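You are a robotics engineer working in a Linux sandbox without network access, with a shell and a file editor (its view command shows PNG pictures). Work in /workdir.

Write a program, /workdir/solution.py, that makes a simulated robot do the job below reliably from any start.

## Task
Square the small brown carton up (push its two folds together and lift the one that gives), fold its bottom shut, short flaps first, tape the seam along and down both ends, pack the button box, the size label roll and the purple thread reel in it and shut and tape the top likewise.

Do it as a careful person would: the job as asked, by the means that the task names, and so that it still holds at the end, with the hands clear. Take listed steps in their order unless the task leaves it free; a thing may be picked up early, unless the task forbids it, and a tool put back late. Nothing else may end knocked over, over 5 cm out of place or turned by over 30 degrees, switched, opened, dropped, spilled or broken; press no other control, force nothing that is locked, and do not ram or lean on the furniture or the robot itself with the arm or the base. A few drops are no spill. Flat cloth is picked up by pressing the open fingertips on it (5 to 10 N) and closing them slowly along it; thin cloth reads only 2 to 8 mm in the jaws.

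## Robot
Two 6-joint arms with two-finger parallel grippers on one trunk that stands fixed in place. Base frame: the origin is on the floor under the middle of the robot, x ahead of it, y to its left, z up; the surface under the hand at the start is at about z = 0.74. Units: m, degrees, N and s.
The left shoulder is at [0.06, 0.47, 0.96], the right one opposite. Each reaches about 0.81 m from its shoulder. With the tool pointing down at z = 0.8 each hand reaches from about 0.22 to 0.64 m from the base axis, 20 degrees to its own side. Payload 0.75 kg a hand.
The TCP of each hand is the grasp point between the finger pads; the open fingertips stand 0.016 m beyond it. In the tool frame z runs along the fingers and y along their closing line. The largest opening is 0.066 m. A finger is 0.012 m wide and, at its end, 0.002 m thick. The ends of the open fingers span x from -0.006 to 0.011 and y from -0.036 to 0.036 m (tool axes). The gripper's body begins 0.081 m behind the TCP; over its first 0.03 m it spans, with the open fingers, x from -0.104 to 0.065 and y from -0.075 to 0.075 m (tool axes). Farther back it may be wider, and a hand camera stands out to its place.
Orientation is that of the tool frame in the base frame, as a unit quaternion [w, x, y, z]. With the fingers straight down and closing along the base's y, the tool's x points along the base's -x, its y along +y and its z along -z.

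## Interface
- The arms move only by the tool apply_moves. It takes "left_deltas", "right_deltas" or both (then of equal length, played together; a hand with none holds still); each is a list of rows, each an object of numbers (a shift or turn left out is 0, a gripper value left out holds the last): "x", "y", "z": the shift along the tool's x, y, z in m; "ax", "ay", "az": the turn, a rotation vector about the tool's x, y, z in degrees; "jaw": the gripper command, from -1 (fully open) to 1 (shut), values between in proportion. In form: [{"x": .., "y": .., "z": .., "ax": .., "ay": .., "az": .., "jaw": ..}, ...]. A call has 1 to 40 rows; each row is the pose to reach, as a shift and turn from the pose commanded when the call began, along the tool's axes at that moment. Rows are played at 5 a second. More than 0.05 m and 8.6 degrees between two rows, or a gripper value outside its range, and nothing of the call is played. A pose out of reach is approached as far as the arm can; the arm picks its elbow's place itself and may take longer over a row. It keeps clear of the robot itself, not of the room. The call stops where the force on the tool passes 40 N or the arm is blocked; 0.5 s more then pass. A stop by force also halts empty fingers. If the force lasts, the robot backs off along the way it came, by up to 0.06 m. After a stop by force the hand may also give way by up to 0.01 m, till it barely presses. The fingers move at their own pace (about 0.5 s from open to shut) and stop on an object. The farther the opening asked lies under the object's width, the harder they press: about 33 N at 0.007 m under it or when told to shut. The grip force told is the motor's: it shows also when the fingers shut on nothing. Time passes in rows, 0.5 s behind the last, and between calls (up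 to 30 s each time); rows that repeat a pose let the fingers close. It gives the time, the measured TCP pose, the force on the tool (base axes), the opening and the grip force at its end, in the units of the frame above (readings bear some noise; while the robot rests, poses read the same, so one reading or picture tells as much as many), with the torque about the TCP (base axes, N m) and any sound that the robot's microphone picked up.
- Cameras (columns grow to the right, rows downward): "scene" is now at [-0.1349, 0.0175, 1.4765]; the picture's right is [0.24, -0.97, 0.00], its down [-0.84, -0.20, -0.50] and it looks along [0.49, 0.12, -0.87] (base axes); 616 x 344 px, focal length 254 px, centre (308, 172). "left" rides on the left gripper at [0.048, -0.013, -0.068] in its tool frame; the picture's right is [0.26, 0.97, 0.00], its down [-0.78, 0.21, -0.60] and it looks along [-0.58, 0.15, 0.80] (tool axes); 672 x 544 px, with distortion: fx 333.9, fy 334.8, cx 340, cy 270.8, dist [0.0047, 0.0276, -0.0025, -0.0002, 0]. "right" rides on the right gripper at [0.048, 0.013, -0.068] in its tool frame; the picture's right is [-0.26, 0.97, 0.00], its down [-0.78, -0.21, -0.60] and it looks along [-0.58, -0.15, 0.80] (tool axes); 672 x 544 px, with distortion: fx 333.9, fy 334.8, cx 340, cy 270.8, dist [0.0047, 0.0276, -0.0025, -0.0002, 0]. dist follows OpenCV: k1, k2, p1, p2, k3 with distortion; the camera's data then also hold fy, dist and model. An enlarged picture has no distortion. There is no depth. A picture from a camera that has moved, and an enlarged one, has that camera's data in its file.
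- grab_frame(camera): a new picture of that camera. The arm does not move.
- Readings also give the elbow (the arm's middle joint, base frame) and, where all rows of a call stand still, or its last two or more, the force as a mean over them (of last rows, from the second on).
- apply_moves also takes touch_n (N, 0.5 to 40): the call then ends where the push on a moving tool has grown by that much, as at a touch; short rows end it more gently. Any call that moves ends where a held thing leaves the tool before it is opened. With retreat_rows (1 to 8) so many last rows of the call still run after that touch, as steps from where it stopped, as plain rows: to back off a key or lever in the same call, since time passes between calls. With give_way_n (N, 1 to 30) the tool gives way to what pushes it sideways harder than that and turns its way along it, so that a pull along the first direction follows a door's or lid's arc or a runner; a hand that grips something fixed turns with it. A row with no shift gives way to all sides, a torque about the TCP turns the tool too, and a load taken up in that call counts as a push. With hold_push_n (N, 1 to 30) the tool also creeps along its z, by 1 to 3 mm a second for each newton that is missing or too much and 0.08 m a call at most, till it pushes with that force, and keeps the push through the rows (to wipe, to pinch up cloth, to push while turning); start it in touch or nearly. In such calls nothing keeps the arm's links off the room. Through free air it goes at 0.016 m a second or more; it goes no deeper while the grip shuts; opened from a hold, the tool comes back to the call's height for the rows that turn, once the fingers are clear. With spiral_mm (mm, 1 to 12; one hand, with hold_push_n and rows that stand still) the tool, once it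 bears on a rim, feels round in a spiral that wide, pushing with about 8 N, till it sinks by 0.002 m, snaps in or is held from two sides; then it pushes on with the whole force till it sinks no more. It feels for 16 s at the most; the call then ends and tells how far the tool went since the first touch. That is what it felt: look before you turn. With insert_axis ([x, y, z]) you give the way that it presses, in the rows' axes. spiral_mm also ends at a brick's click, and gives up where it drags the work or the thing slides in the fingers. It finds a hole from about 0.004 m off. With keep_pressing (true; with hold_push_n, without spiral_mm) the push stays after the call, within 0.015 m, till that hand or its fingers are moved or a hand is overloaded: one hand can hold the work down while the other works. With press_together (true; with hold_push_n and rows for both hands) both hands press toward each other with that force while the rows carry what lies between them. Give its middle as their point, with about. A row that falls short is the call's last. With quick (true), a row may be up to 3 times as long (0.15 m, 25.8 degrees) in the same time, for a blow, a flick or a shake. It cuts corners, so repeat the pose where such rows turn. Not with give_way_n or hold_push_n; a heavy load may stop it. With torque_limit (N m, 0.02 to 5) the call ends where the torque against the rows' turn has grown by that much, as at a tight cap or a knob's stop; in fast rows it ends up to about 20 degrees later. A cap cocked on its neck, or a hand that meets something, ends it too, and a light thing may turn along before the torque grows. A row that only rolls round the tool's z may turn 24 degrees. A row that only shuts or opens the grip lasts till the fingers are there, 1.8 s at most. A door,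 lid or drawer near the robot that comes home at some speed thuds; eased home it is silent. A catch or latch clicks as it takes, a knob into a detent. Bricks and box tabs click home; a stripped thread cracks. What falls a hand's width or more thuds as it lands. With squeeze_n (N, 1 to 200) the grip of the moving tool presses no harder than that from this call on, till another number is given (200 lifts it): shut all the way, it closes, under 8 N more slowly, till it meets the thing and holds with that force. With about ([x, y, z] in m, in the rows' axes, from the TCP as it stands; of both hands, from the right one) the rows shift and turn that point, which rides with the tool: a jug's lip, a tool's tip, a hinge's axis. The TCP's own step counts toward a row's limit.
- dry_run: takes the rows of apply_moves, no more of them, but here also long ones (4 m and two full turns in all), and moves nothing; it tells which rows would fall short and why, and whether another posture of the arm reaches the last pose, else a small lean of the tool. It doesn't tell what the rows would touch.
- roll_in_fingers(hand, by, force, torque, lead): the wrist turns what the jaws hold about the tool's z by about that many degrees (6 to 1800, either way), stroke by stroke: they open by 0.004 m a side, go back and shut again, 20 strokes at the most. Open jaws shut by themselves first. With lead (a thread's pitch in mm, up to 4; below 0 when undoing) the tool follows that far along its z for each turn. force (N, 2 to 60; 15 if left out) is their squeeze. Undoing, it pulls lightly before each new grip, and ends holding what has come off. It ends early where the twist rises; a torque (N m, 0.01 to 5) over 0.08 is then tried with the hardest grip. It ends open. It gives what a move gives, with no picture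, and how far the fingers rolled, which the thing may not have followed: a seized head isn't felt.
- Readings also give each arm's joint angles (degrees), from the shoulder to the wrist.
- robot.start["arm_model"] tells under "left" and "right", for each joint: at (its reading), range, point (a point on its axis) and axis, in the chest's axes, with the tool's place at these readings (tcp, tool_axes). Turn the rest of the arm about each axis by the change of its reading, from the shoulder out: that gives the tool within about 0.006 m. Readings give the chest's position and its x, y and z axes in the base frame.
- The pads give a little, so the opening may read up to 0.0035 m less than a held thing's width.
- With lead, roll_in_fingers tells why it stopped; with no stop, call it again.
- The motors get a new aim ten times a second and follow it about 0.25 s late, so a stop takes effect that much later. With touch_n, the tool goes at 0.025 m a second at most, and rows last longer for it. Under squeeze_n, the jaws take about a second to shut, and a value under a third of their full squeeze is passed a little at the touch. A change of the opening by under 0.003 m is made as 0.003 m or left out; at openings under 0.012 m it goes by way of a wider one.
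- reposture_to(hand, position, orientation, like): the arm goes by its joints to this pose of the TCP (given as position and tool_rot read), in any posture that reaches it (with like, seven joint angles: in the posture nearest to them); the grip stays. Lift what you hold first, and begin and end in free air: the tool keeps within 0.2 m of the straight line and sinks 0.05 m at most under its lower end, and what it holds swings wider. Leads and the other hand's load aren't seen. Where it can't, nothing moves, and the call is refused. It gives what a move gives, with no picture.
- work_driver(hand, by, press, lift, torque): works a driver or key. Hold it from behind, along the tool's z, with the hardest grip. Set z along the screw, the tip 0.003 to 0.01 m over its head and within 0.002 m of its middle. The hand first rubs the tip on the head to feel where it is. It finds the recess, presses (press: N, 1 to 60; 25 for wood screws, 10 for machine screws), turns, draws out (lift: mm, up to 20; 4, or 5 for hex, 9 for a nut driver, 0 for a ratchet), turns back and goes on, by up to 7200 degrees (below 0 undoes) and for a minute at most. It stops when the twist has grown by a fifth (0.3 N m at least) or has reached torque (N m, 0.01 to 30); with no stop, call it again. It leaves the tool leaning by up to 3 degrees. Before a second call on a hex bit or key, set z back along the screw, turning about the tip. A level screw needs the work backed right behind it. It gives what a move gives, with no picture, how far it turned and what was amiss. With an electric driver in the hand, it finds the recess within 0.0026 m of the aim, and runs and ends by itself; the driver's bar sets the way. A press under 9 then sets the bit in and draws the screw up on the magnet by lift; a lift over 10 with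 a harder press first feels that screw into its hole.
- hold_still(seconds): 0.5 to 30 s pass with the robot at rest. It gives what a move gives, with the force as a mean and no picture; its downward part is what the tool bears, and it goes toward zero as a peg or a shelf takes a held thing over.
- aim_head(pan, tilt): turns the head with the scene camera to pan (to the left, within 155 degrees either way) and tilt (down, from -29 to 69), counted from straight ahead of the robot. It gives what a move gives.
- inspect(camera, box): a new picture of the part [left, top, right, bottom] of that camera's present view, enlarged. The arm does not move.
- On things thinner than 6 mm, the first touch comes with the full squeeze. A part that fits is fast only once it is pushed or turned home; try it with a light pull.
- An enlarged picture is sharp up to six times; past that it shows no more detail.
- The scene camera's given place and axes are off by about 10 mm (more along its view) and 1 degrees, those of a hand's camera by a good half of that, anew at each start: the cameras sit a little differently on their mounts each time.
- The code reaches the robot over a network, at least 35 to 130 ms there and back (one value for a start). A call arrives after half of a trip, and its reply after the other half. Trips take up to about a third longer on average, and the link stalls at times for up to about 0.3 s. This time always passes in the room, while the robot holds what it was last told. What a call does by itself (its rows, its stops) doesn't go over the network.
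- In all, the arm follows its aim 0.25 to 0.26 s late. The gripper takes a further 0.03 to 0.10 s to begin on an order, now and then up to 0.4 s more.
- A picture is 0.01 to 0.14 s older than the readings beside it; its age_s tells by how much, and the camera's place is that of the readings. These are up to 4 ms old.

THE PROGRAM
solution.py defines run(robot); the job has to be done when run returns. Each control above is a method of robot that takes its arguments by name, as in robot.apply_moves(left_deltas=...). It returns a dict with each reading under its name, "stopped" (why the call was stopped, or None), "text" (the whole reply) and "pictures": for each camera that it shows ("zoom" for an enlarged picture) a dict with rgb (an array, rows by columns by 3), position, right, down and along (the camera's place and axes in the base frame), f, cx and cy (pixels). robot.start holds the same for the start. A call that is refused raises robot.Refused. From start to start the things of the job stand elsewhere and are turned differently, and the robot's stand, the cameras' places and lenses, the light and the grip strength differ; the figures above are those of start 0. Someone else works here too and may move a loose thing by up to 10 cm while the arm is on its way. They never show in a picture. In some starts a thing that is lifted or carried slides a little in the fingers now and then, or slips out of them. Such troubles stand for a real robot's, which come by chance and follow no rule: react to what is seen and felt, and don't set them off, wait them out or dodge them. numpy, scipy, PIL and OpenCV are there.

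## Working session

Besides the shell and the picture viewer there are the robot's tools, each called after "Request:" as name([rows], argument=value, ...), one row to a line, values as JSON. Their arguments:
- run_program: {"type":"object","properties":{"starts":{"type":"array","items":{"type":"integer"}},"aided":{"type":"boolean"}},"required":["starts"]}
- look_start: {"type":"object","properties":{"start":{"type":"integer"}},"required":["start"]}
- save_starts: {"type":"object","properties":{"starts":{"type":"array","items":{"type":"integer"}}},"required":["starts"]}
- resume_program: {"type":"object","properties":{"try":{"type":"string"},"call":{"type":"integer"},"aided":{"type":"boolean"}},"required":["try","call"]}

Start 0 reads:
clock: 0.0
left_position: [0.3375, 0.105, 1.0328]
left_tool_rot: [-0.007, 0.001, 1.0, 0.009]
left_ft_force: [-0.1, 0.4, 0.5]
left_ft_torque: [-0.09, 0.03, 0.0]
left_width: 0.066
left_gripper_force: 0.1
left_joint angles: [52.7, 21.1, 0.0, 66.3, 0.0, 93.9, 52.5]
left_elbow: [0.159, 0.34, 1.2191]
right_position: [0.3577, -0.2154, 0.9814]
right_tool_rot: [-0.007, -0.002, 1.0, -0.006]
right_ft_force: [0.8, 1.1, -0.2]
right_ft_torque: [0.0, 0.0, 0.05]
right_width: 0.066
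right_gripper_force: 0.1
right_joint angles: [40.6, 8.5, 0.0, 94.4, 0.0, 78.2, 40.3]
right_elbow: [0.1391, -0.4029, 1.2478]
chest position: [-0.0002, -0.0001, 0.9601]
chest axes: [[1.0, 0.0004, 0.0], [-0.0004, 1.0, 0.0], [0.0, 0.0, 1.0]]
head pan, tilt: [13.6, 60.0]
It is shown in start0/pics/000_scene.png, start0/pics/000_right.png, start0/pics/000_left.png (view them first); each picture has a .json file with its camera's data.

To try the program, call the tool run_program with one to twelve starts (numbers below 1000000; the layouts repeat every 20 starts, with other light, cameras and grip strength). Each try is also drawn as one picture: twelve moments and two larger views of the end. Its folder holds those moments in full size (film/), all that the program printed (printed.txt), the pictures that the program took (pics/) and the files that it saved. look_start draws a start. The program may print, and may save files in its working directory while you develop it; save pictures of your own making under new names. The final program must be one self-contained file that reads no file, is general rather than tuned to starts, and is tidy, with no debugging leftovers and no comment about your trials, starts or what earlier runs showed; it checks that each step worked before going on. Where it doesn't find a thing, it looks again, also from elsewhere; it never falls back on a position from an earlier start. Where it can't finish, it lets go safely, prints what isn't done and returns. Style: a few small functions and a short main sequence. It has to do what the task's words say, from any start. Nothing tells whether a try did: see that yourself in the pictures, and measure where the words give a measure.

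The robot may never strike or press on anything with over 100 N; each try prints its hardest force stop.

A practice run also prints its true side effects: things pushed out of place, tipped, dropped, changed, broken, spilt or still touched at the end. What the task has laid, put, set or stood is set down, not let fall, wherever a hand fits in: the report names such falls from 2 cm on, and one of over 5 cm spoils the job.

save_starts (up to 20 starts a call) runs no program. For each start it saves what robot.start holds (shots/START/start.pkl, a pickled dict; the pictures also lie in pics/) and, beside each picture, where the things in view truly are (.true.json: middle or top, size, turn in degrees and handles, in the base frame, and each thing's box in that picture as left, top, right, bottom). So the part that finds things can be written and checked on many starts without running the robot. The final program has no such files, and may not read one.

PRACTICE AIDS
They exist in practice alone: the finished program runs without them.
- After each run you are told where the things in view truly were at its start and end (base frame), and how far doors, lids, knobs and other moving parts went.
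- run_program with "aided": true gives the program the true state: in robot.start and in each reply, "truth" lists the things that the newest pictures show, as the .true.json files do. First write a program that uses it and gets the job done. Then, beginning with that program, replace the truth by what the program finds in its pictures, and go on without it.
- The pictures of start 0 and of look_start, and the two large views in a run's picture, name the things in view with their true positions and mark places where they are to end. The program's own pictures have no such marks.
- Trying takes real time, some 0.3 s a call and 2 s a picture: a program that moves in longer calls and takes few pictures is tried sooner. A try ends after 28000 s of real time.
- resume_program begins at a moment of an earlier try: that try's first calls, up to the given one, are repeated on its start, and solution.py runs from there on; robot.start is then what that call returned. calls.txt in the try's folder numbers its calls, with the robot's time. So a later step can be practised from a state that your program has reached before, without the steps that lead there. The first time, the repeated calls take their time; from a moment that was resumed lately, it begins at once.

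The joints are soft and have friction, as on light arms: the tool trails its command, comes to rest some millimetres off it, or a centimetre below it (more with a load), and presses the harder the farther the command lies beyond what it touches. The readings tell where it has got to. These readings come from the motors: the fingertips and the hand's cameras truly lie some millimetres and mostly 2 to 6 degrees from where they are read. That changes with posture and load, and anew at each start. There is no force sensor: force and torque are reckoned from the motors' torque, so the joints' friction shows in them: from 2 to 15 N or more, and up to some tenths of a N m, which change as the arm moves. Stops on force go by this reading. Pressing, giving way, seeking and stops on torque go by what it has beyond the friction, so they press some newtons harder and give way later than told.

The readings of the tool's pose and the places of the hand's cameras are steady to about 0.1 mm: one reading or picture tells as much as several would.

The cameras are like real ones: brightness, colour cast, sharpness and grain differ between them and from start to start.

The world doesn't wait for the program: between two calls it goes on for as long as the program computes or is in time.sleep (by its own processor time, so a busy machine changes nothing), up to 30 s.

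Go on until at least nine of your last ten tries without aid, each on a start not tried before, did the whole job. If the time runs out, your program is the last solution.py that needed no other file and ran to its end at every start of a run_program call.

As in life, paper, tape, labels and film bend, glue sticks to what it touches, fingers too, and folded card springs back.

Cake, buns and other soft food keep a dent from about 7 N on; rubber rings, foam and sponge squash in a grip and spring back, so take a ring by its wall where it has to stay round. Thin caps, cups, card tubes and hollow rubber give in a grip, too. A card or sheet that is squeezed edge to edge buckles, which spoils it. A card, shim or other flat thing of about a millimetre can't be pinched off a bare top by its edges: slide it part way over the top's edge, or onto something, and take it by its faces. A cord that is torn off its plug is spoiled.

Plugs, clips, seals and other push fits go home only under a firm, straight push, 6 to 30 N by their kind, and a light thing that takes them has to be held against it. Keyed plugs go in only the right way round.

```bash
cd /workdir; ls -laR . | head -60; nproc; free -g; python3 -c "import cv2, scipy, numpy; print(cv2.__version__, scipy.__version__, numpy.__version__)"
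```

```text
.:
total 16
drwxr-xr-x  4 agent agent 4096 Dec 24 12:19 .
drwxr-xr-x 22 root  root  4096 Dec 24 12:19 ..
drwxr-xr-x  2 agent agent 4096 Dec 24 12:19 pics
drwxr-xr-x  3 agent agent 4096 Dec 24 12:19 start0

./pics:
total 8
drwxr-xr-x 2 agent agent 4096 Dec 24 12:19 .
drwxr-xr-x 4 agent agent 4096 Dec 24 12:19 ..

./start0:
total 12
drwxr-xr-x 3 agent agent 4096 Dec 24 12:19 .
drwxr-xr-x 4 agent agent 4096 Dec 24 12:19 ..
drwxr-xr-x 2 agent agent 4096 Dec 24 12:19 pics

./start0/pics:
total 1288
drwxr-xr-x 2 agent agent   4096 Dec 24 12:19 .
drwxr-xr-x 3 agent agent   4096 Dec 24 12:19 ..
-rw-r--r-- 1 agent agent    275 Jan  1  1970 000_left.json
-rw-r--r-- 1 agent agent 535807 Jan  1  1970 000_left.png
-rw-r--r-- 1 agent agent    279 Jan  1  1970 000_right.json
-rw-r--r-- 1 agent agent 436262 Jan  1  1970 000_right.png
-rw-r--r-- 1 agent agent    199 Jan  1  1970 000_scene.json
-rw-r--r-- 1 agent agent 323094 Jan  1  1970 000_scene.png
2
               total        used        free      shared  buff/cache   available
Mem:               3           0           3           0           0           3
Swap:              0           0           0
4.12.0 1.16.1 2.3.5
```

View /workdir/start0/pics/000_scene.png

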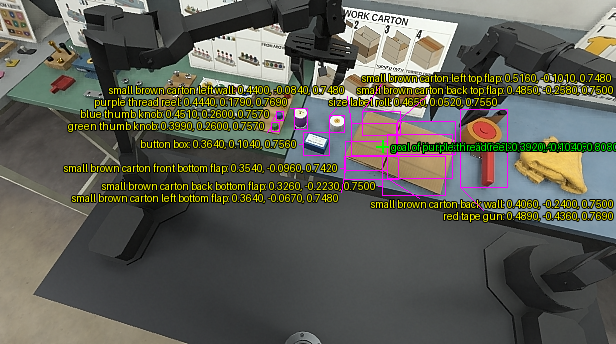

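View /workdir/start0/pics/000_right.png

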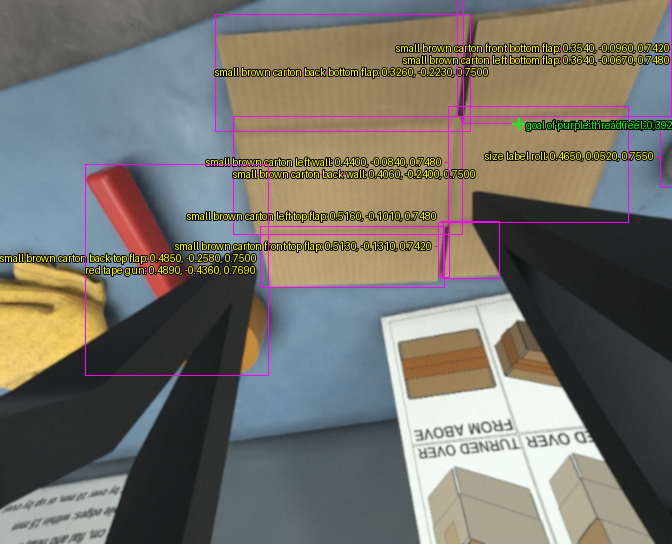

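View /workdir/start0/pics/000_left.png

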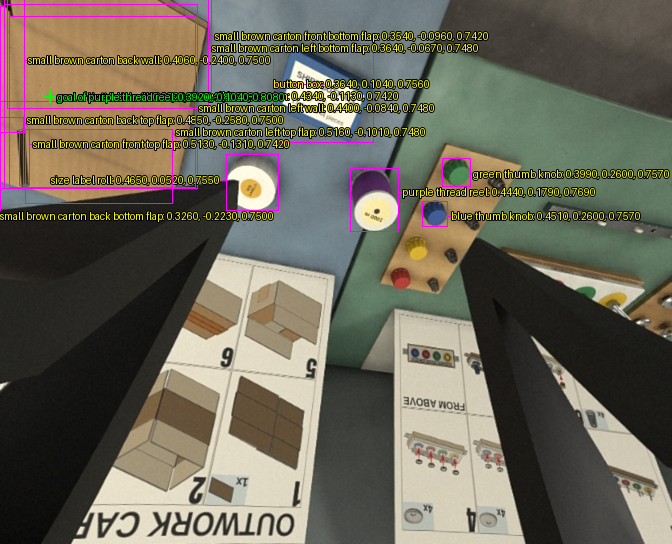

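Request:
save_starts(starts=[0,1,2,3,4,5,6,7,8,9,10,11,12,13,14,15,16,17,18,19])

```text
shots/0: start.pkl, pics/000_scene.true.json, pics/000_right.true.json, pics/000_left.true.json
shots/1: start.pkl, pics/000_scene.true.json, pics/000_right.true.json, pics/000_left.true.json
shots/2: start.pkl, pics/000_scene.true.json, pics/000_right.true.json, pics/000_left.true.json
shots/3: start.pkl, pics/000_scene.true.json, pics/000_right.true.json, pics/000_left.true.json
shots/4: start.pkl, pics/000_scene.true.json, pics/000_right.true.json, pics/000_left.true.json
shots/5: start.pkl, pics/000_scene.true.json, pics/000_right.true.json, pics/000_left.true.json
shots/6: start.pkl, pics/000_scene.true.json, pics/000_right.true.json, pics/000_left.true.json
shots/7: start.pkl, pics/000_scene.true.json, pics/000_right.true.json, pics/000_left.true.json
shots/8: start.pkl, pics/000_scene.true.json, pics/000_right.true.json, pics/000_left.true.json
shots/9: start.pkl, pics/000_scene.true.json, pics/000_right.true.json, pics/000_left.true.json
shots/10: start.pkl, pics/000_scene.true.json, pics/000_right.true.json, pics/000_left.true.json
shots/11: start.pkl, pics/000_scene.true.json, pics/000_right.true.json, pics/000_left.true.json
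shots/12: start.pkl, pics/000_scene.true.json, pics/000_right.true.json, pics/000_left.true.json
shots/13: start.pkl, pics/000_scene.true.json, pics/000_right.true.json, pics/000_left.true.json
shots/14: start.pkl, pics/000_scene.true.json, pics/000_right.true.json, pics/000_left.true.json
shots/15: start.pkl, pics/000_scene.true.json, pics/000_right.true.json, pics/000_left.true.json
shots/16: start.pkl, pics/000_scene.true.json, pics/000_right.true.json, pics/000_left.true.json
shots/17: start.pkl, pics/000_scene.true.json, pics/000_right.true.json, pics/000_left.true.json
shots/18: start.pkl, pics/000_scene.true.json, pics/000_right.true.json, pics/000_left.true.json
shots/19: start.pkl, pics/000_scene.true.json, pics/000_right.true.json, pics/000_left.true.json
```

Request:
look_start(start=1)

```text
clock: 0.0
left_position: [0.3418, 0.0879, 1.0193]
left_tool_rot: [-0.007, 0.004, 1.0, 0.008]
left_ft_force: [0.6, 0.6, 0.5]
left_ft_torque: [0.03, 0.02, -0.01]
left_width: 0.066
left_gripper_force: 0.1
left_joint angles: [53.5, 24.7, 0.0, 63.2, 0.1, 93.4, 53.1]
left_elbow: [0.1672, 0.3259, 1.208]
right_position: [0.4275, -0.2207, 0.9774]
right_tool_rot: [-0.01, -0.003, 1.0, -0.007]
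right_ft_force: [0.6, 0.1, -0.2]
right_ft_torque: [-0.04, 0.0, 0.0]
right_width: 0.066
right_gripper_force: 0.1
right_joint angles: [34.1, 18.7, 0.0, 80.5, 0.0, 82.1, 33.8]
right_elbow: [0.1859, -0.3841, 1.2249]
chest position: [-0.0001, -0.0001, 0.96]
chest axes: [[1.0, 0.0, 0.0], [0.0, 1.0, 0.0], [0.0, 0.0, 1.0]]
head pan, tilt: [-2.6, 54.9]
pictures: runs/002_start1/pics/000_scene.png, runs/002_start1/pics/000_right.png, runs/002_start1/pics/000_left.png
```

```bash
cd /workdir; ls shots/0 shots/0/pics; cat shots/0/pics/000_scene.true.json; echo; cat shots/0/pics/000_scene.json; echo; cat shots/0/pics/000_right.json; python3 -c "
import pickle
d=pickle.load(open('shots/0/start.pkl','rb'))
for k,v in d.items():
    if k=='pictures':
        for c,p in v.items(): print(c,{a:(b.shape if a=='rgb' else b) for a,b in p.items()})
    else: print(k,':',v)
"
```

```text
shots/0:
pics
start.pkl

shots/0/pics:
000_left.json
000_left.png
000_left.true.json
000_right.json
000_right.png
000_right.true.json
000_scene.json
000_scene.png
000_scene.true.json
{"time_s": 0.0, "things": [{"name": "small brown carton", "centre": [0.434, -0.113, 0.742], "size": [0.19, 0.096, 0.004], "yaw": -102.0, "tilt": 0, "foot_top_z": [0.74, 0.743]}, {"name": "button box", "centre": [0.364, 0.104, 0.756], "size": [0.075, 0.048, 0.032], "yaw": 82.0, "tilt": 0, "foot_top_z": [0.74, 0.772], "box": [303, 132, 329, 155]}, {"name": "small brown carton inside", "top": [0.392, -0.104, 0.808], "size": [0.178, 0.118], "yaw": -102.0}, {"name": "size label roll", "centre": [0.465, 0.052, 0.755], "size": [0.05, 0.05, 0.03], "yaw": 161.0, "tilt": 0, "foot_top_z": [0.74, 0.77], "box": [329, 115, 344, 132]}, {"name": "purple thread reel", "centre": [0.444, 0.179, 0.769], "size": [0.044, 0.044, 0.058], "yaw": -99.0, "tilt":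 0, "foot_top_z": [0.74, 0.798], "box": [294, 108, 307, 129]}, {"name": "small brown carton back bottom flap", "centre": [0.326, -0.223, 0.75], "handles": [[0.296, -0.248, 0.75]], "moves": "turns", "axis": [-0.21, -0.98, 0.0], "pivot": [0.359, -0.23, 0.75], "now": 0.0, "shut_open": [90.0, 0.0], "box": [382, 156, 445, 195]}, {"name": "small brown carton back wall", "centre": [0.406, -0.24, 0.75], "moves": "turns", "axis": [-0.98, 0.21, 0.0], "pivot": [0.385, -0.333, 0.748], "now": 178.0, "shut_open": [90.0, 0.0], "box": [387, 134, 452, 178]}, {"name": "small brown carton back top flap", "centre": [0.485, -0.258, 0.75], "handles": [[0.509, -0.263, 0.75]], "moves": "turns", "axis": [0.21, 0.98, 0.0], "pivot": [0.453, -0.251, 0.75], "now": 0.0, "shut_open": [90.0, 0.0], "box": [397, 121, 455, 154]}, {"name": "small brown carton front bottom flap", "centre": [0.354, -0.096, 0.742], "handles": [[0.336, -0.061, 0.742]], "moves": "turns", "axis": [0.21, 0.98, 0.0], "pivot": [0.387, -0.103, 0.742], "now": 0.0, "shut_open": [90.0, 0.0], "box": [344, 156, 398, 179]}, {"name": "small brown carton left bottom flap", "centre": [0.364, -0.067, 0.748], "handles": [[0.336, -0.082, 0.749]], "moves": "turns", "axis": [-0.21, -0.98, 0.03], "pivot": [0.397, -0.075, 0.748], "now": 0.0, "shut_open": [90.0, 0.0], "box": [345, 141, 387, 170]}, {"name": "small brown carton left wall", "centre": [0.44, -0.084, 0.748], "moves": "turns", "axis": [-0.98, 0.21, 0.0], "pivot": [0.426, -0.148, 0.748], "now": 2.0, "shut_open": [90.0, 0.0], "box": [351, 123, 396, 155]}, {"name": "small brown carton front top flap", "centre": [0.513, -0.131, 0.742], "handles": [[0.537, -0.136, 0.742]], "moves": "turns", "axis": [-0.21, -0.98, 0.0], "pivot": [0.481, -0.124, 0.742], "now": 0.0, "shut_open": [90.0, 0.0]}, {"name":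 "small brown carton left top flap", "centre": [0.516, -0.101, 0.748], "handles": [[0.54, -0.106, 0.748]], "moves": "turns", "axis": [0.21, 0.98, -0.03], "pivot": [0.483, -0.093, 0.748], "now": 0.0, "shut_open": [90.0, 0.0], "box": [362, 111, 400, 135]}, {"name": "green thumb knob", "centre": [0.399, 0.26, 0.757], "size": [0.026, 0.024, 0.018], "yaw": -90.0, "tilt": 0, "foot_top_z": [0.748, 0.766], "box": [271, 122, 279, 131]}, {"name": "blue thumb knob", "centre": [0.451, 0.26, 0.757], "size": [0.026, 0.024, 0.018], "yaw": -90.0, "tilt": 0, "foot_top_z": [0.748, 0.766], "box": [276, 111, 283, 120]}, {"name": "red tape gun", "centre": [0.489, -0.436, 0.769], "size": [0.307, 0.125, 0.058], "yaw": -6.0, "tilt": 0, "foot_top_z": [0.74, 0.798], "handles": [[0.395, -0.444, 0.769]], "box": [460, 109, 507, 187]}]}
{"position": [-0.1349, 0.0175, 1.4765], "right": [0.2363, -0.9717, 0.0], "down": [-0.8413, -0.2046, -0.5004], "along": [0.4862, 0.1183, -0.8658], "f": 253.9, "cx": 308.0, "cy": 172.0, "age_s": 0.022}
{"position": [0.3113, -0.2018, 1.0499], "right": [0.2524, 0.9674, -0.0179], "down": [0.7856, -0.1941, 0.5874], "along": [0.5649, -0.1624, -0.809], "f": 333.9, "cx": 340.0, "cy": 270.8, "fy": 334.8, "dist": [0.0047, 0.0276, -0.0025, -0.0002, 0], "model": "radial", "age_s": 0.039}stopped : None
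text : clock: 0.0
left_position: [0.3375, 0.105, 1.0328]
left_tool_rot: [-0.007, 0.001, 1.0, 0.009]
left_ft_force: [-0.1, 0.4, 0.5]
left_ft_torque: [-0.09, 0.03, 0.0]
left_width: 0.066
left_gripper_force: 0.1
left_joint angles: [52.7, 21.1, 0.0, 66.3, 0.0, 93.9, 52.5]
left_elbow: [0.159, 0.34, 1.2191]
right_position: [0.3577, -0.2154, 0.9814]
right_tool_rot: [-0.007, -0.002, 1.0, -0.006]
right_ft_force: [0.8, 1.1, -0.2]
right_ft_torque: [0.0, 0.0, 0.05]
right_width: 0.066
right_gripper_force: 0.1
right_joint angles: [40.6, 8.5, 0.0, 94.4, 0.0, 78.2, 40.3]
right_elbow: [0.1391, -0.4029, 1.2478]
chest position: [-0.0002, -0.0001, 0.9601]
chest axes: [[1.0, 0.0004, 0.0], [-0.0004, 1.0, 0.0], [0.0, 0.0, 1.0]]
head pan, tilt: [13.6, 60.0]
clock : 0.0
left_position : [0.3375, 0.105, 1.0328]
left_tool_rot : [-0.007, 0.001, 1.0, 0.009]
left_ft_force : [-0.1, 0.4, 0.5]
left_ft_torque : [-0.09, 0.03, 0.0]
left_width : 0.066
left_gripper_force : 0.1
left_joint angles : [52.7, 21.1, 0.0, 66.3, 0.0, 93.9, 52.5]
left_elbow : [0.159, 0.34, 1.2191]
right_position : [0.3577, -0.2154, 0.9814]
right_tool_rot : [-0.007, -0.002, 1.0, -0.006]
right_ft_force : [0.8, 1.1, -0.2]
right_ft_torque : [0.0, 0.0, 0.05]
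right_width : 0.066
right_gripper_force : 0.1
right_joint angles : [40.6, 8.5, 0.0, 94.4, 0.0, 78.2, 40.3]
right_elbow : [0.1391, -0.4029, 1.2478]
chest position : [-0.0002, -0.0001, 0.9601]
chest axes : [[1.0, 0.0004, 0.0], [-0.0004, 1.0, 0.0], [0.0, 0.0, 1.0]]
head pan, tilt : [13.6, 60.0]
scene {'position': array([-0.1349,  0.0175,  1.4765]), 'right': array([ 0.2363, -0.9717,  0.    ]), 'down': array([-0.8413, -0.2046, -0.5004]), 'along': array([ 0.4862,  0.1183, -0.8658]), 'f': 253.9, 'cx': 308.0, 'cy': 172.0, 'age_s': 0.022, 'rgb': (344, 616, 3)}
right {'position': array([ 0.3113, -0.2018,  1.0499]), 'right': array([ 0.2524,  0.9674, -0.0179]), 'down': array([ 0.7856, -0.1941,  0.5874]), 'along': array([ 0.5649, -0.1624, -0.809 ]), 'f': 333.9, 'cx': 340.0, 'cy': 270.8, 'fy': 334.8, 'dist': array([ 0.0047,  0.0276, -0.0025, -0.0002,  0.    ]), 'model': 'radial', 'age_s': 0.039, 'rgb': (544, 672, 3)}
left {'position': array([0.2909, 0.0908, 1.1009]), 'right': array([-0.2534,  0.9671,  0.0191]), 'down': array([0.785 , 0.1942, 0.5883]), 'along': array([ 0.5652,  0.164 , -0.8084]), 'f': 333.9, 'cx': 340.0, 'cy': 270.8, 'fy': 334.8, 'dist': array([ 0.0047,  0.0276, -0.0025, -0.0002,  0.    ]), 'model': 'radial', 'age_s': 0.041, 'rgb': (544, 672, 3)}
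arm_model : {'left': {'at': [52.73, 21.06, 0.0, 66.28, 0.04, 93.94, 52.53], 'range': [[-175.0, 175.0], [-104.0, 70.0], [0.0, 0.0], [2.0, 178.0], [-175.0, 175.0], [-105.0, 126.0], [-175.0, 175.0]], 'point': [[0.06, 0.47, -0.048], [0.06, 0.47, 0.0], [0.06, 0.47, 0.0], [0.1589, 0.34, 0.2586], [0.2799, 0.181, 0.2679], [0.3404, 0.1015, 0.2725], [0.3389, 0.1033, 0.1678]], 'axis': [[0.0, 0.0, -1.0], [0.7958, 0.6055, 0.0], [0.0, 0.0, 0.0], [0.7958, 0.6055, 0.0], [-0.6049, 0.795, -0.0465], [0.7959, 0.6055, -0.0007], [0.0141, -0.0174, 0.9998]], 'slides': [False, False, False, False, False, False, False], 'tcp': [0.3376, 0.105, 0.0728], 'tool_axes': [[-0.9999, 0.0027, 0.0133], [0.0029, 0.9998, 0.0173], [-0.0133, 0.0174, -0.9998]]}, 'right': {'at': [40.56, 8.49, 0.0, 94.42, -0.01, 78.23, 40.34], 'range': [[-175.0, 175.0], [-104.0, 70.0], [0.0, 0.0], [2.0, 178.0], [-175.0, 175.0], [-105.0, 126.0], [-175.0, 175.0]], 'point': [[0.06, -0.47, -0.0481], [0.06, -0.47, 0.0], [0.06, -0.47, 0.0], [0.1384, -0.4029, 0.2879], [0.2865, -0.2761, 0.2432], [0.3606, -0.2128, 0.2209], [0.359, -0.2141, 0.1162]], 'axis': [[0.0, 0.0, 1.0], [-0.6502, 0.7597, 0.0], [0.0, 0.0, 0.0], [-0.6502, 0.7597, 0.0], [0.7405, 0.6338, -0.2235], [-0.6503, 0.7597, -0.0002], [-0.015, -0.0131, -0.9998]], 'slides': [False, False, False, False, False, False, False], 'tcp': [0.3576, -0.2154, 0.0212], 'tool_axes': [[-0.9999, -0.0029, 0.0142], [-0.0031, 0.9999, -0.0131], [-0.0142, -0.0131, -0.9998]]}}
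```

View /workdir/runs/002_start1/pics/000_scene.png

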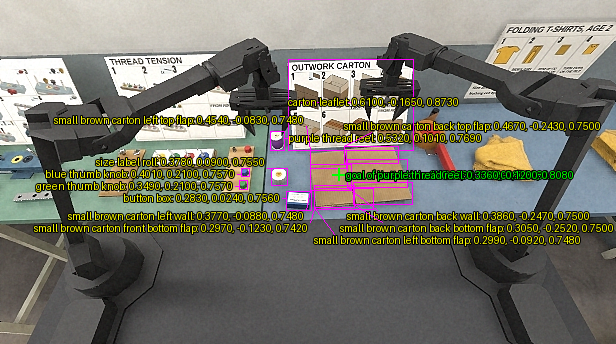

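```bash
cd /workdir; cat > /tmp/summ.py <<'E'
import json,glob
for s in range(20):
    th={}
    for c in ['scene','left','right']:
        for t in json.load(open(f'shots/{s}/pics/000_{c}.true.json'))['things']:
            th.setdefault(t['name'],t)
    print('---',s)
    for n,t in th.items():
        if 'flap' in n or 'wall' in n: continue
        print('   ',n,t.get('centre',t.get('top')),t.get('size'),t.get('yaw'),t.get('handles',''))
E
python3 /tmp/summ.py
python3 - <<'E'
from PIL import Image
ims=[Image.open(f'/workdir/shots/{s}/pics/000_scene.png') for s in range(20)]
for k in range(2):
    W=Image.new('RGB',(616*3,344*4))
    for i,im in enumerate(ims[k*12:k*12+12]): W.paste(im,((i%3)*616,(i//3)*344))
    W.save(f'/tmp/m{k}.png')
E
```

```text
--- 0
    small brown carton [0.434, -0.113, 0.742] [0.19, 0.096, 0.004] -102.0 
    button box [0.364, 0.104, 0.756] [0.075, 0.048, 0.032] 82.0 
    small brown carton inside [0.392, -0.104, 0.808] [0.178, 0.118] -102.0 
    size label roll [0.465, 0.052, 0.755] [0.05, 0.05, 0.03] 161.0 
    purple thread reel [0.444, 0.179, 0.769] [0.044, 0.044, 0.058] -99.0 
    green thumb knob [0.399, 0.26, 0.757] [0.026, 0.024, 0.018] -90.0 
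    blue thumb knob [0.451, 0.26, 0.757] [0.026, 0.024, 0.018] -90.0 
    red tape gun [0.489, -0.436, 0.769] [0.307, 0.125, 0.058] -6.0 [[0.395, -0.444, 0.769]]
--- 1
    small brown carton [0.378, -0.118, 0.742] [0.19, 0.096, 0.004] -87.0 
    button box [0.283, 0.024, 0.756] [0.075, 0.048, 0.032] 83.0 
    small brown carton inside [0.336, -0.12, 0.808] [0.178, 0.118] -87.0 
    size label roll [0.378, 0.09, 0.755] [0.05, 0.05, 0.03] 88.0 
    purple thread reel [0.532, 0.101, 0.769] [0.044, 0.044, 0.058] 134.0 
    carton leaflet [0.61, -0.165, 0.873] [0.42, 0.193, 0.265] -89.0 
    green thumb knob [0.349, 0.21, 0.757] [0.026, 0.024, 0.018] -90.0 
    blue thumb knob [0.401, 0.21, 0.757] [0.026, 0.024, 0.018] -90.0 
--- 2
    small brown carton [0.354, -0.058, 0.742] [0.19, 0.096, 0.004] -89.0 
    button box [0.325, 0.137, 0.756] [0.075, 0.048, 0.032] -84.0 
    small brown carton inside [0.312, -0.059, 0.808] [0.178, 0.118] -89.0 
    size label roll [0.445, 0.086, 0.755] [0.05, 0.05, 0.03] -168.0 
    purple thread reel [0.485, 0.166, 0.769] [0.044, 0.044, 0.058] -140.0 
    green thumb knob [0.349, 0.31, 0.757] [0.026, 0.024, 0.018] -90.0 
    blue thumb knob [0.401, 0.31, 0.757] [0.026, 0.024, 0.018] -90.0 
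    carton leaflet [0.641, -0.063, 0.873] [0.42, 0.193, 0.265] -90.0 
--- 3
    small brown carton [0.347, -0.129, 0.742] [0.19, 0.096, 0.004] -100.0 
    button box [0.437, 0.13, 0.756] [0.075, 0.048, 0.032] 27.0 
    small brown carton inside [0.306, -0.122, 0.808] [0.178, 0.118] -100.0 
    size label roll [0.311, 0.056, 0.755] [0.05, 0.05, 0.03] 44.0 
    purple thread reel [0.454, 0.02, 0.769] [0.044, 0.044, 0.058] 68.0 
    green thumb knob [0.349, 0.21, 0.757] [0.026, 0.024, 0.018] -90.0 
    blue thumb knob [0.401, 0.21, 0.757] [0.026, 0.024, 0.018] -90.0 
    yellow thumb knob [0.453, 0.21, 0.757] [0.026, 0.024, 0.018] -90.0 
--- 4
    small brown carton [0.355, -0.106, 0.742] [0.19, 0.096, 0.004] -96.0 
    button box [0.285, 0.063, 0.756] [0.075, 0.048, 0.032] -98.0 
    small brown carton inside [0.313, -0.101, 0.808] [0.178, 0.118] -96.0 
    size label roll [0.39, 0.07, 0.755] [0.05, 0.05, 0.03] 93.0 
    purple thread reel [0.518, 0.094, 0.769] [0.044, 0.044, 0.058] -23.0 
    green thumb knob [0.349, 0.21, 0.757] [0.026, 0.024, 0.018] -90.0 
    blue thumb knob [0.401, 0.21, 0.757] [0.026, 0.024, 0.018] -90.0 
    tension spring [0.349, 0.26, 0.757] [0.015, 0.015, 0.018] -90.0 
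    yellow thumb knob [0.453, 0.21, 0.757] [0.026, 0.024, 0.018] -90.0 
    spring peg board [0.427, 0.235, 0.747] [0.092, 0.2, 0.015] -90.0 
--- 5
    small brown carton [0.392, -0.161, 0.742] [0.19, 0.096, 0.004] -92.0 
    button box [0.299, -0.001, 0.756] [0.075, 0.048, 0.032] -90.0 
    small brown carton inside [0.35, -0.16, 0.808] [0.178, 0.118] -92.0 
    size label roll [0.407, 0.067, 0.755] [0.05, 0.05, 0.03] 43.0 
    purple thread reel [0.492, 0.035, 0.769] [0.044, 0.044, 0.058] 34.0 
    green thumb knob [0.349, 0.21, 0.757] [0.026, 0.024, 0.018] -90.0 
    carton leaflet [0.636, -0.16, 0.873] [0.42, 0.193, 0.265] -90.0 
    blue thumb knob [0.401, 0.21, 0.757] [0.026, 0.024, 0.018] -90.0 
--- 6
    small brown carton [0.477, -0.115, 0.742] [0.19, 0.096, 0.004] -90.0 
    button box [0.369, 0.05, 0.756] [0.075, 0.048, 0.032] -152.0 
    small brown carton inside [0.435, -0.115, 0.808] [0.178, 0.118] -90.0 
    size label roll [0.498, 0.131, 0.755] [0.05, 0.05, 0.03] 73.0 
    purple thread reel [0.507, 0.04, 0.769] [0.044, 0.044, 0.058] -40.0 
    green thumb knob [0.449, 0.21, 0.757] [0.026, 0.024, 0.018] -90.0 
    blue thumb knob [0.501, 0.21, 0.757] [0.026, 0.024, 0.018] -90.0 
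    tension spring [0.449, 0.26, 0.757] [0.015, 0.015, 0.018] -90.0 
    yellow thumb knob [0.553, 0.21, 0.757] [0.026, 0.024, 0.018] -90.0 
    spring peg board [0.527, 0.235, 0.747] [0.092, 0.2, 0.015] -90.0 
--- 7
    small brown carton [0.427, 0.035, 0.742] [0.19, 0.096, 0.004] -90.0 
    button box [0.323, 0.178, 0.756] [0.075, 0.048, 0.032] 143.0 
    small brown carton inside [0.385, 0.035, 0.808] [0.178, 0.118] -90.0 
    size label roll [0.447, 0.23, 0.755] [0.05, 0.05, 0.03] -90.0 
    purple thread reel [0.593, 0.256, 0.769] [0.044, 0.044, 0.058] 13.0 
    green thumb knob [0.399, 0.36, 0.757] [0.026, 0.024, 0.018] -90.0 
    blue thumb knob [0.451, 0.36, 0.757] [0.026, 0.024, 0.018] -90.0 
    tension spring [0.399, 0.41, 0.757] [0.015, 0.015, 0.018] -90.0 
    yellow thumb knob [0.503, 0.36, 0.757] [0.026, 0.024, 0.018] -90.0 
    spring peg board [0.477, 0.385, 0.747] [0.092, 0.2, 0.015] -90.0 
    red thumb knob [0.555, 0.36, 0.757] [0.026, 0.024, 0.018] -90.0 
--- 8
    small brown carton [0.353, -0.155, 0.742] [0.19, 0.096, 0.004] -84.0 
    button box [0.515, 0.116, 0.756] [0.075, 0.048, 0.032] 68.0 
    small brown carton inside [0.311, -0.159, 0.808] [0.178, 0.118] -84.0 
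    size label roll [0.369, 0.071, 0.755] [0.05, 0.05, 0.03] -30.0 
    purple thread reel [0.497, 0.021, 0.769] [0.044, 0.044, 0.058] 119.0 
    green thumb knob [0.349, 0.21, 0.757] [0.026, 0.024, 0.018] -90.0 
    blue thumb knob [0.401, 0.21, 0.757] [0.026, 0.024, 0.018] -90.0 
    yellow thumb knob [0.453, 0.21, 0.757] [0.026, 0.024, 0.018] -90.0 
--- 9
    small brown carton [0.392, -0.007, 0.742] [0.19, 0.096, 0.004] -91.0 
    button box [0.338, 0.154, 0.756] [0.075, 0.048, 0.032] -165.0 
    small brown carton inside [0.35, -0.006, 0.808] [0.178, 0.118] -91.0 
    size label roll [0.476, 0.189, 0.755] [0.05, 0.05, 0.03] 77.0 
    purple thread reel [0.55, 0.195, 0.769] [0.044, 0.044, 0.058] -101.0 
    green thumb knob [0.399, 0.31, 0.757] [0.026, 0.024, 0.018] -90.0 
    blue thumb knob [0.451, 0.31, 0.757] [0.026, 0.024, 0.018] -90.0 
    tension spring [0.399, 0.36, 0.757] [0.015, 0.015, 0.018] -90.0 
    yellow thumb knob [0.503, 0.31, 0.757] [0.026, 0.024, 0.018] -90.0 
    spring peg board [0.477, 0.335, 0.747] [0.092, 0.2, 0.015] -90.0 
--- 10
    small brown carton [0.377, -0.115, 0.742] [0.19, 0.096, 0.004] -90.0 
    button box [0.303, 0.113, 0.756] [0.075, 0.048, 0.032] 119.0 
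    small brown carton inside [0.335, -0.115, 0.808] [0.178, 0.118] -90.0 
    size label roll [0.464, 0.099, 0.755] [0.05, 0.05, 0.03] 118.0 
    purple thread reel [0.543, 0.099, 0.769] [0.044, 0.044, 0.058] 142.0 
    green thumb knob [0.349, 0.21, 0.757] [0.026, 0.024, 0.018] -90.0 
    blue thumb knob [0.401, 0.21, 0.757] [0.026, 0.024, 0.018] -90.0 
    tension spring [0.349, 0.26, 0.757] [0.015, 0.015, 0.018] -90.0 
    yellow thumb knob [0.453, 0.21, 0.757] [0.026, 0.024, 0.018] -90.0 
--- 11
    small brown carton [0.477, -0.015, 0.742] [0.19, 0.096, 0.004] -90.0 
    button box [0.45, 0.182, 0.756] [0.075, 0.048, 0.032] -127.0 
    small brown carton inside [0.435, -0.015, 0.808] [0.178, 0.118] -90.0 
    size label roll [0.542, 0.146, 0.755] [0.05, 0.05, 0.03] 175.0 
    purple thread reel [0.683, 0.195, 0.769] [0.044, 0.044, 0.058] 120.0 
    green thumb knob [0.449, 0.31, 0.757] [0.026, 0.024, 0.018] -90.0 
    blue thumb knob [0.501, 0.31, 0.757] [0.026, 0.024, 0.018] -90.0 
    tension spring [0.449, 0.36, 0.757] [0.015, 0.015, 0.018] -90.0 
    yellow thumb knob [0.553, 0.31, 0.757] [0.026, 0.024, 0.018] -90.0 
    spring peg board [0.527, 0.335, 0.747] [0.092, 0.2, 0.015] -90.0 
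--- 12
    small brown carton [0.387, -0.248, 0.742] [0.19, 0.096, 0.004] -98.0 
    button box [0.328, 0.02, 0.756] [0.075, 0.048, 0.032] -165.0 
    small brown carton inside [0.346, -0.243, 0.808] [0.178, 0.118] -98.0 
    size label roll [0.367, -0.063, 0.755] [0.05, 0.05, 0.03] 95.0 
    purple thread reel [0.52, -0.057, 0.769] [0.044, 0.044, 0.058] -29.0 
    green thumb knob [0.399, 0.11, 0.757] [0.026, 0.024, 0.018] -90.0 
    blue thumb knob [0.451, 0.11, 0.757] [0.026, 0.024, 0.018] -90.0 
    tension spring [0.399, 0.16, 0.757] [0.015, 0.015, 0.018] -90.0 
    red tape gun [0.462, -0.558, 0.769] [0.307, 0.125, 0.058] 5.0 [[0.371, -0.583, 0.769]]
--- 13
    small brown carton [0.361, -0.241, 0.742] [0.19, 0.096, 0.004] -73.0 
    button box [0.572, 0.003, 0.756] [0.075, 0.048, 0.032] -18.0 
    small brown carton inside [0.321, -0.253, 0.808] [0.178, 0.118] -73.0 
    size label roll [0.294, -0.04, 0.755] [0.05, 0.05, 0.03] -21.0 
    purple thread reel [0.391, -0.043, 0.769] [0.044, 0.044, 0.058] -178.0 
    green thumb knob [0.349, 0.11, 0.757] [0.026, 0.024, 0.018] -90.0 
    blue thumb knob [0.401, 0.11, 0.757] [0.026, 0.024, 0.018] -90.0 
    yellow thumb knob [0.453, 0.11, 0.757] [0.026, 0.024, 0.018] -90.0 
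    tension spring [0.349, 0.16, 0.757] [0.015, 0.015, 0.018] -90.0 
    spring peg board [0.427, 0.135, 0.747] [0.092, 0.2, 0.015] -90.0 
    red thumb knob [0.505, 0.11, 0.757] [0.026, 0.024, 0.018] -90.0 
--- 14
    small brown carton [0.404, -0.177, 0.742] [0.19, 0.096, 0.004] -103.0 
    button box [0.343, 0.044, 0.756] [0.075, 0.048, 0.032] -17.0 
    small brown carton inside [0.363, -0.167, 0.808] [0.178, 0.118] -103.0 
    size label roll [0.458, 0.054, 0.755] [0.05, 0.05, 0.03] -153.0 
    purple thread reel [0.453, -0.02, 0.769] [0.044, 0.044, 0.058] -180.0 
    green thumb knob [0.399, 0.16, 0.757] [0.026, 0.024, 0.018] -90.0 
    blue thumb knob [0.451, 0.16, 0.757] [0.026, 0.024, 0.018] -90.0 
    tension spring [0.399, 0.21, 0.757] [0.015, 0.015, 0.018] -90.0 
    yellow thumb knob [0.503, 0.16, 0.757] [0.026, 0.024, 0.018] -90.0 
--- 15
    small brown carton [0.343, -0.106, 0.742] [0.19, 0.096, 0.004] -102.0 
    button box [0.306, 0.078, 0.756] [0.075, 0.048, 0.032] 87.0 
    small brown carton inside [0.302, -0.098, 0.808] [0.178, 0.118] -102.0 
    size label roll [0.432, 0.063, 0.755] [0.05, 0.05, 0.03] -145.0 
    purple thread reel [0.486, 0.164, 0.769] [0.044, 0.044, 0.058] 69.0 
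    green thumb knob [0.349, 0.26, 0.757] [0.026, 0.024, 0.018] -90.0 
    blue thumb knob [0.401, 0.26, 0.757] [0.026, 0.024, 0.018] -90.0 
    yellow thumb knob [0.453, 0.26, 0.757] [0.026, 0.024, 0.018] -90.0 
    tension spring [0.349, 0.31, 0.757] [0.015, 0.015, 0.018] -90.0 
--- 16
    small brown carton [0.361, -0.126, 0.742] [0.19, 0.096, 0.004] -87.0 
    button box [0.302, 0.139, 0.756] [0.075, 0.048, 0.032] -161.0 
    small brown carton inside [0.319, -0.128, 0.808] [0.178, 0.118] -87.0 
    size label roll [0.324, 0.035, 0.755] [0.05, 0.05, 0.03] 93.0 
    purple thread reel [0.397, 0.042, 0.769] [0.044, 0.044, 0.058] -80.0 
    green thumb knob [0.349, 0.21, 0.757] [0.026, 0.024, 0.018] -90.0 
    blue thumb knob [0.401, 0.21, 0.757] [0.026, 0.024, 0.018] -90.0 
    yellow thumb knob [0.453, 0.21, 0.757] [0.026, 0.024, 0.018] -90.0 
    tension spring [0.349, 0.26, 0.757] [0.015, 0.015, 0.018] -90.0 
--- 17
    small brown carton [0.471, -0.098, 0.742] [0.19, 0.096, 0.004] -100.0 
    button box [0.361, 0.068, 0.756] [0.075, 0.048, 0.032] -80.0 
    small brown carton inside [0.429, -0.091, 0.808] [0.178, 0.118] -100.0 
    size label roll [0.539, 0.069, 0.755] [0.05, 0.05, 0.03] 62.0 
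    purple thread reel [0.444, 0.061, 0.769] [0.044, 0.044, 0.058] 21.0 
    green thumb knob [0.399, 0.21, 0.757] [0.026, 0.024, 0.018] -90.0 
    blue thumb knob [0.451, 0.21, 0.757] [0.026, 0.024, 0.018] -90.0 
    tension spring [0.399, 0.26, 0.757] [0.015, 0.015, 0.018] -90.0 
    yellow thumb knob [0.503, 0.21, 0.757] [0.026, 0.024, 0.018] -90.0 
    spring peg board [0.477, 0.235, 0.747] [0.092, 0.2, 0.015] -90.0 
--- 18
    small brown carton [0.418, -0.084, 0.742] [0.19, 0.096, 0.004] -91.0 
    button box [0.326, 0.103, 0.756] [0.075, 0.048, 0.032] -91.0 
    small brown carton inside [0.375, -0.083, 0.808] [0.178, 0.118] -91.0 
    size label roll [0.444, 0.068, 0.755] [0.05, 0.05, 0.03] -90.0 
    purple thread reel [0.444, 0.143, 0.769] [0.044, 0.044, 0.058] 35.0 
    green thumb knob [0.399, 0.26, 0.757] [0.026, 0.024, 0.018] -90.0 
    blue thumb knob [0.451, 0.26, 0.757] [0.026, 0.024, 0.018] -90.0 
    red tape gun [0.456, -0.43, 0.769] [0.307, 0.125, 0.058] 15.0 [[0.37, -0.472, 0.769]]
--- 19
    small brown carton [0.477, -0.015, 0.742] [0.19, 0.096, 0.004] -90.0 
    button box [0.383, 0.146, 0.756] [0.075, 0.048, 0.032] 47.0 
    small brown carton inside [0.435, -0.015, 0.808] [0.178, 0.118] -90.0 
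    size label roll [0.491, 0.146, 0.755] [0.05, 0.05, 0.03] 104.0 
    purple thread reel [0.589, 0.133, 0.769] [0.044, 0.044, 0.058] -42.0 
    green thumb knob [0.449, 0.31, 0.757] [0.026, 0.024, 0.018] -90.0 
    tension spring [0.449, 0.36, 0.757] [0.015, 0.015, 0.018] -90.0 
    blue thumb knob [0.501, 0.31, 0.757] [0.026, 0.024, 0.018] -90.0 
    yellow thumb knob [0.553, 0.31, 0.757] [0.026, 0.024, 0.018] -90.0 
    spring peg board [0.527, 0.335, 0.747] [0.092, 0.2, 0.015] -90.0 
```

View /tmp/m0.png

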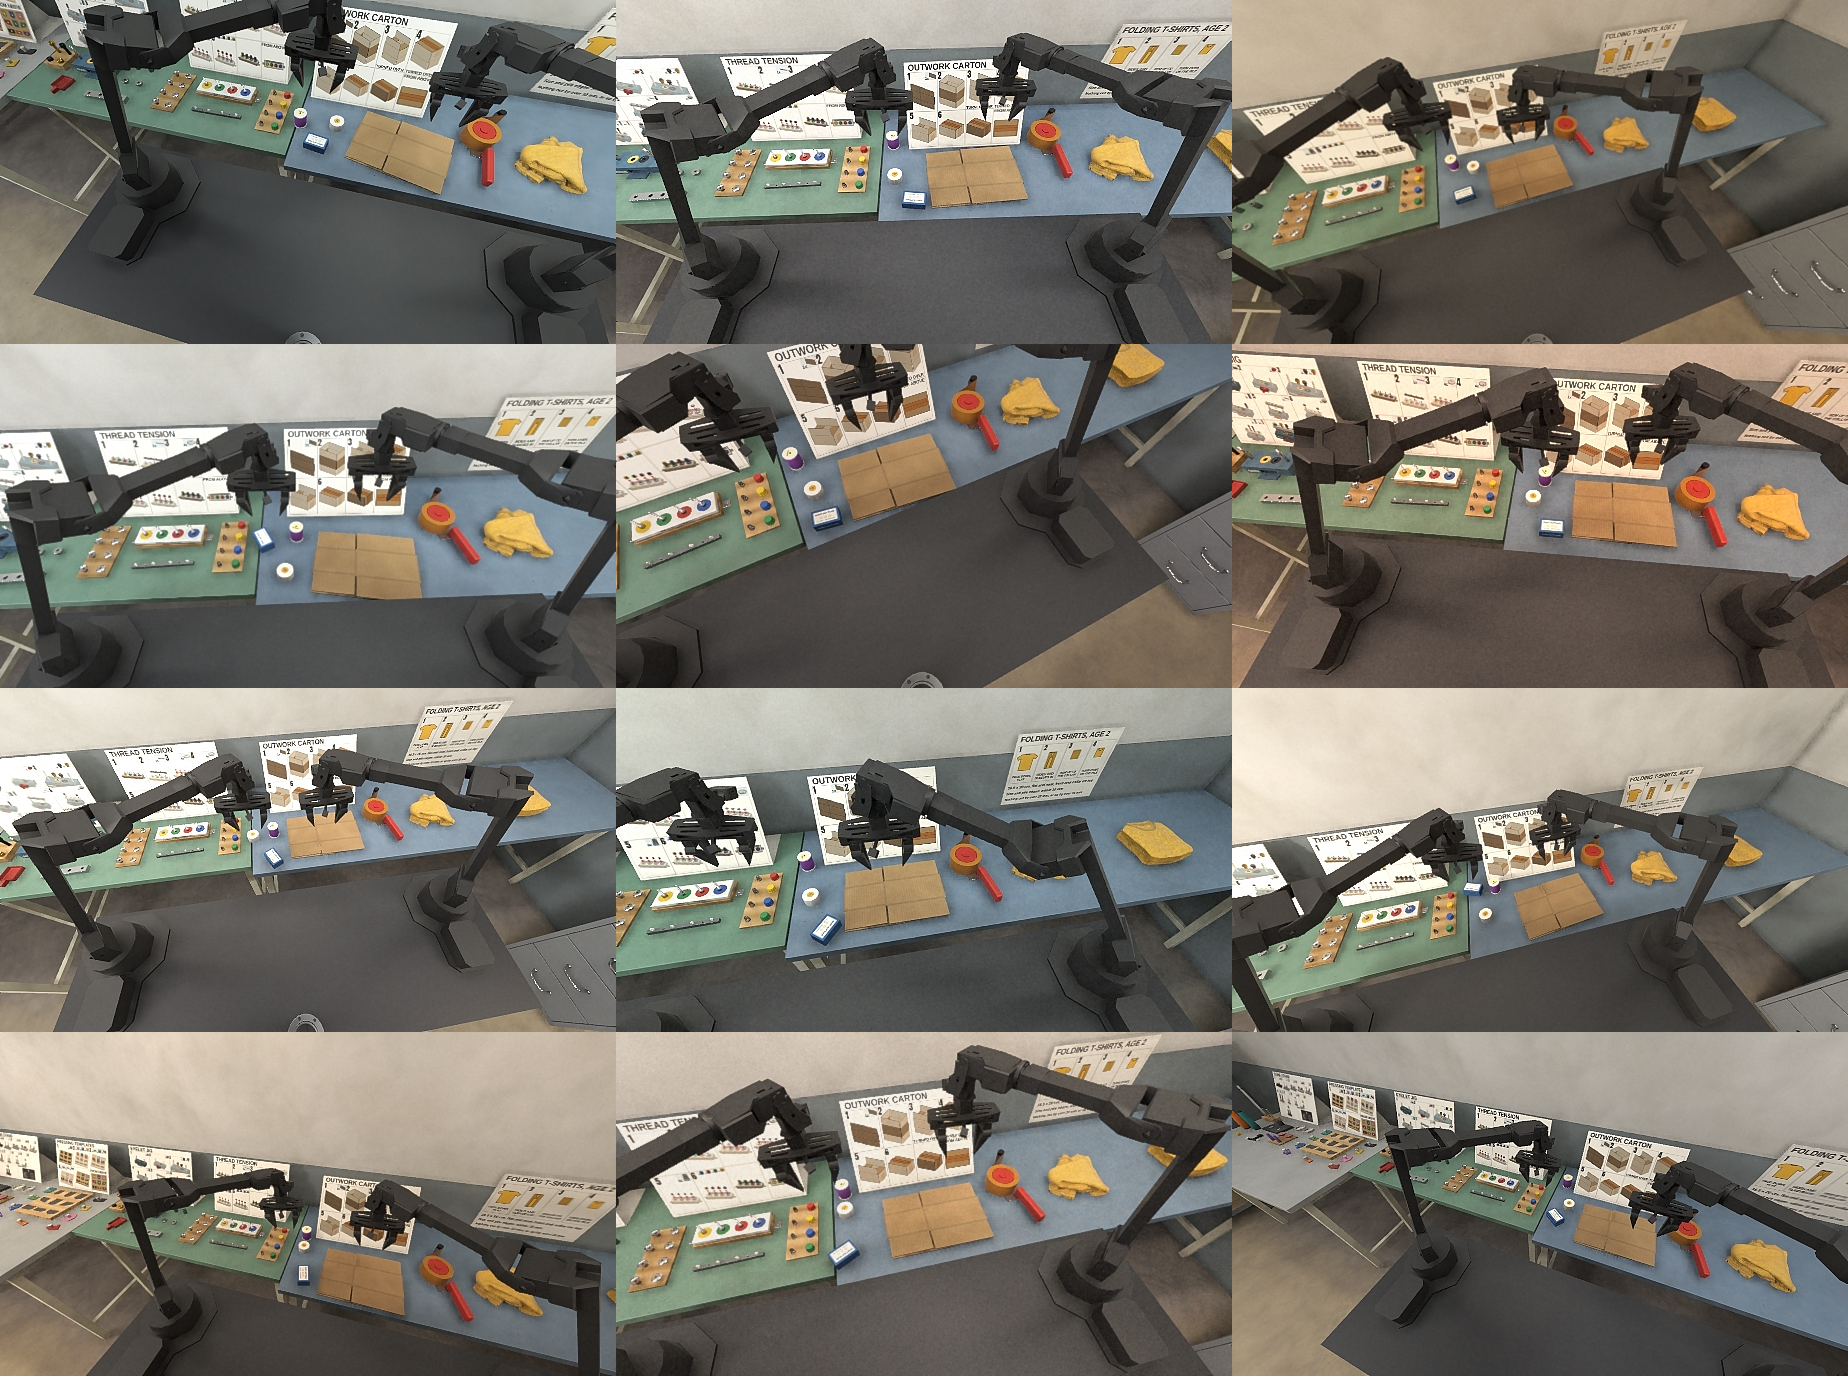

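```bash
cd /workdir; cat > solution.py <<'E'
import numpy as np
from PIL import Image
from scipy.spatial.transform import Rotation as Rot
def proj(p,P):
    d=np.array(P)-p['position']
    z=d@p['along']
    return p['cx']+p['f']*(d@p['right'])/z, p['cy']+p['f']*(d@p['down'])/z
def run(robot):
    print([m for m in dir(robot) if not m.startswith('_')])
    r=robot.reposture_to(hand='left',position=[0.3,0.35,1.05],orientation=[0,0,1,0])
    print(r['text'])
    r=robot.reposture_to(hand='right',position=[0.3,-0.43,1.0],orientation=[0,0,1,0])
    print(r['text'])
    r=robot.aim_head(pan=-12,tilt=48)
    print(r['text'])
    r=robot.grab_frame(camera='scene')
    print(r['text'])
    p=r['pictures']['scene']
    for P,w in (([0.6,-0.165,0.873],70),([0.6,-0.07,0.873],40),([0.6,-0.26,0.873],40),([0.38,-0.16,0.74],60),([0.45,-0.43,0.76],50)):
        u,v=proj(p,P)
        r=robot.inspect(camera='scene',box=[int(u-w),int(v-w*.7),int(u+w),int(v+w*.7)])
        print(r['text'],r['pictures']['zoom']['rgb'].shape)
    r=robot.grab_frame(camera='right')
    r=robot.apply_moves(right_deltas=[{'z':0.02},{'z':0.04},{'z':0.06},{'z':0.08}])
    print(r['text'],r['pictures'].keys())
    print(r.get('truth'))
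E
```

```text
(no output)
```

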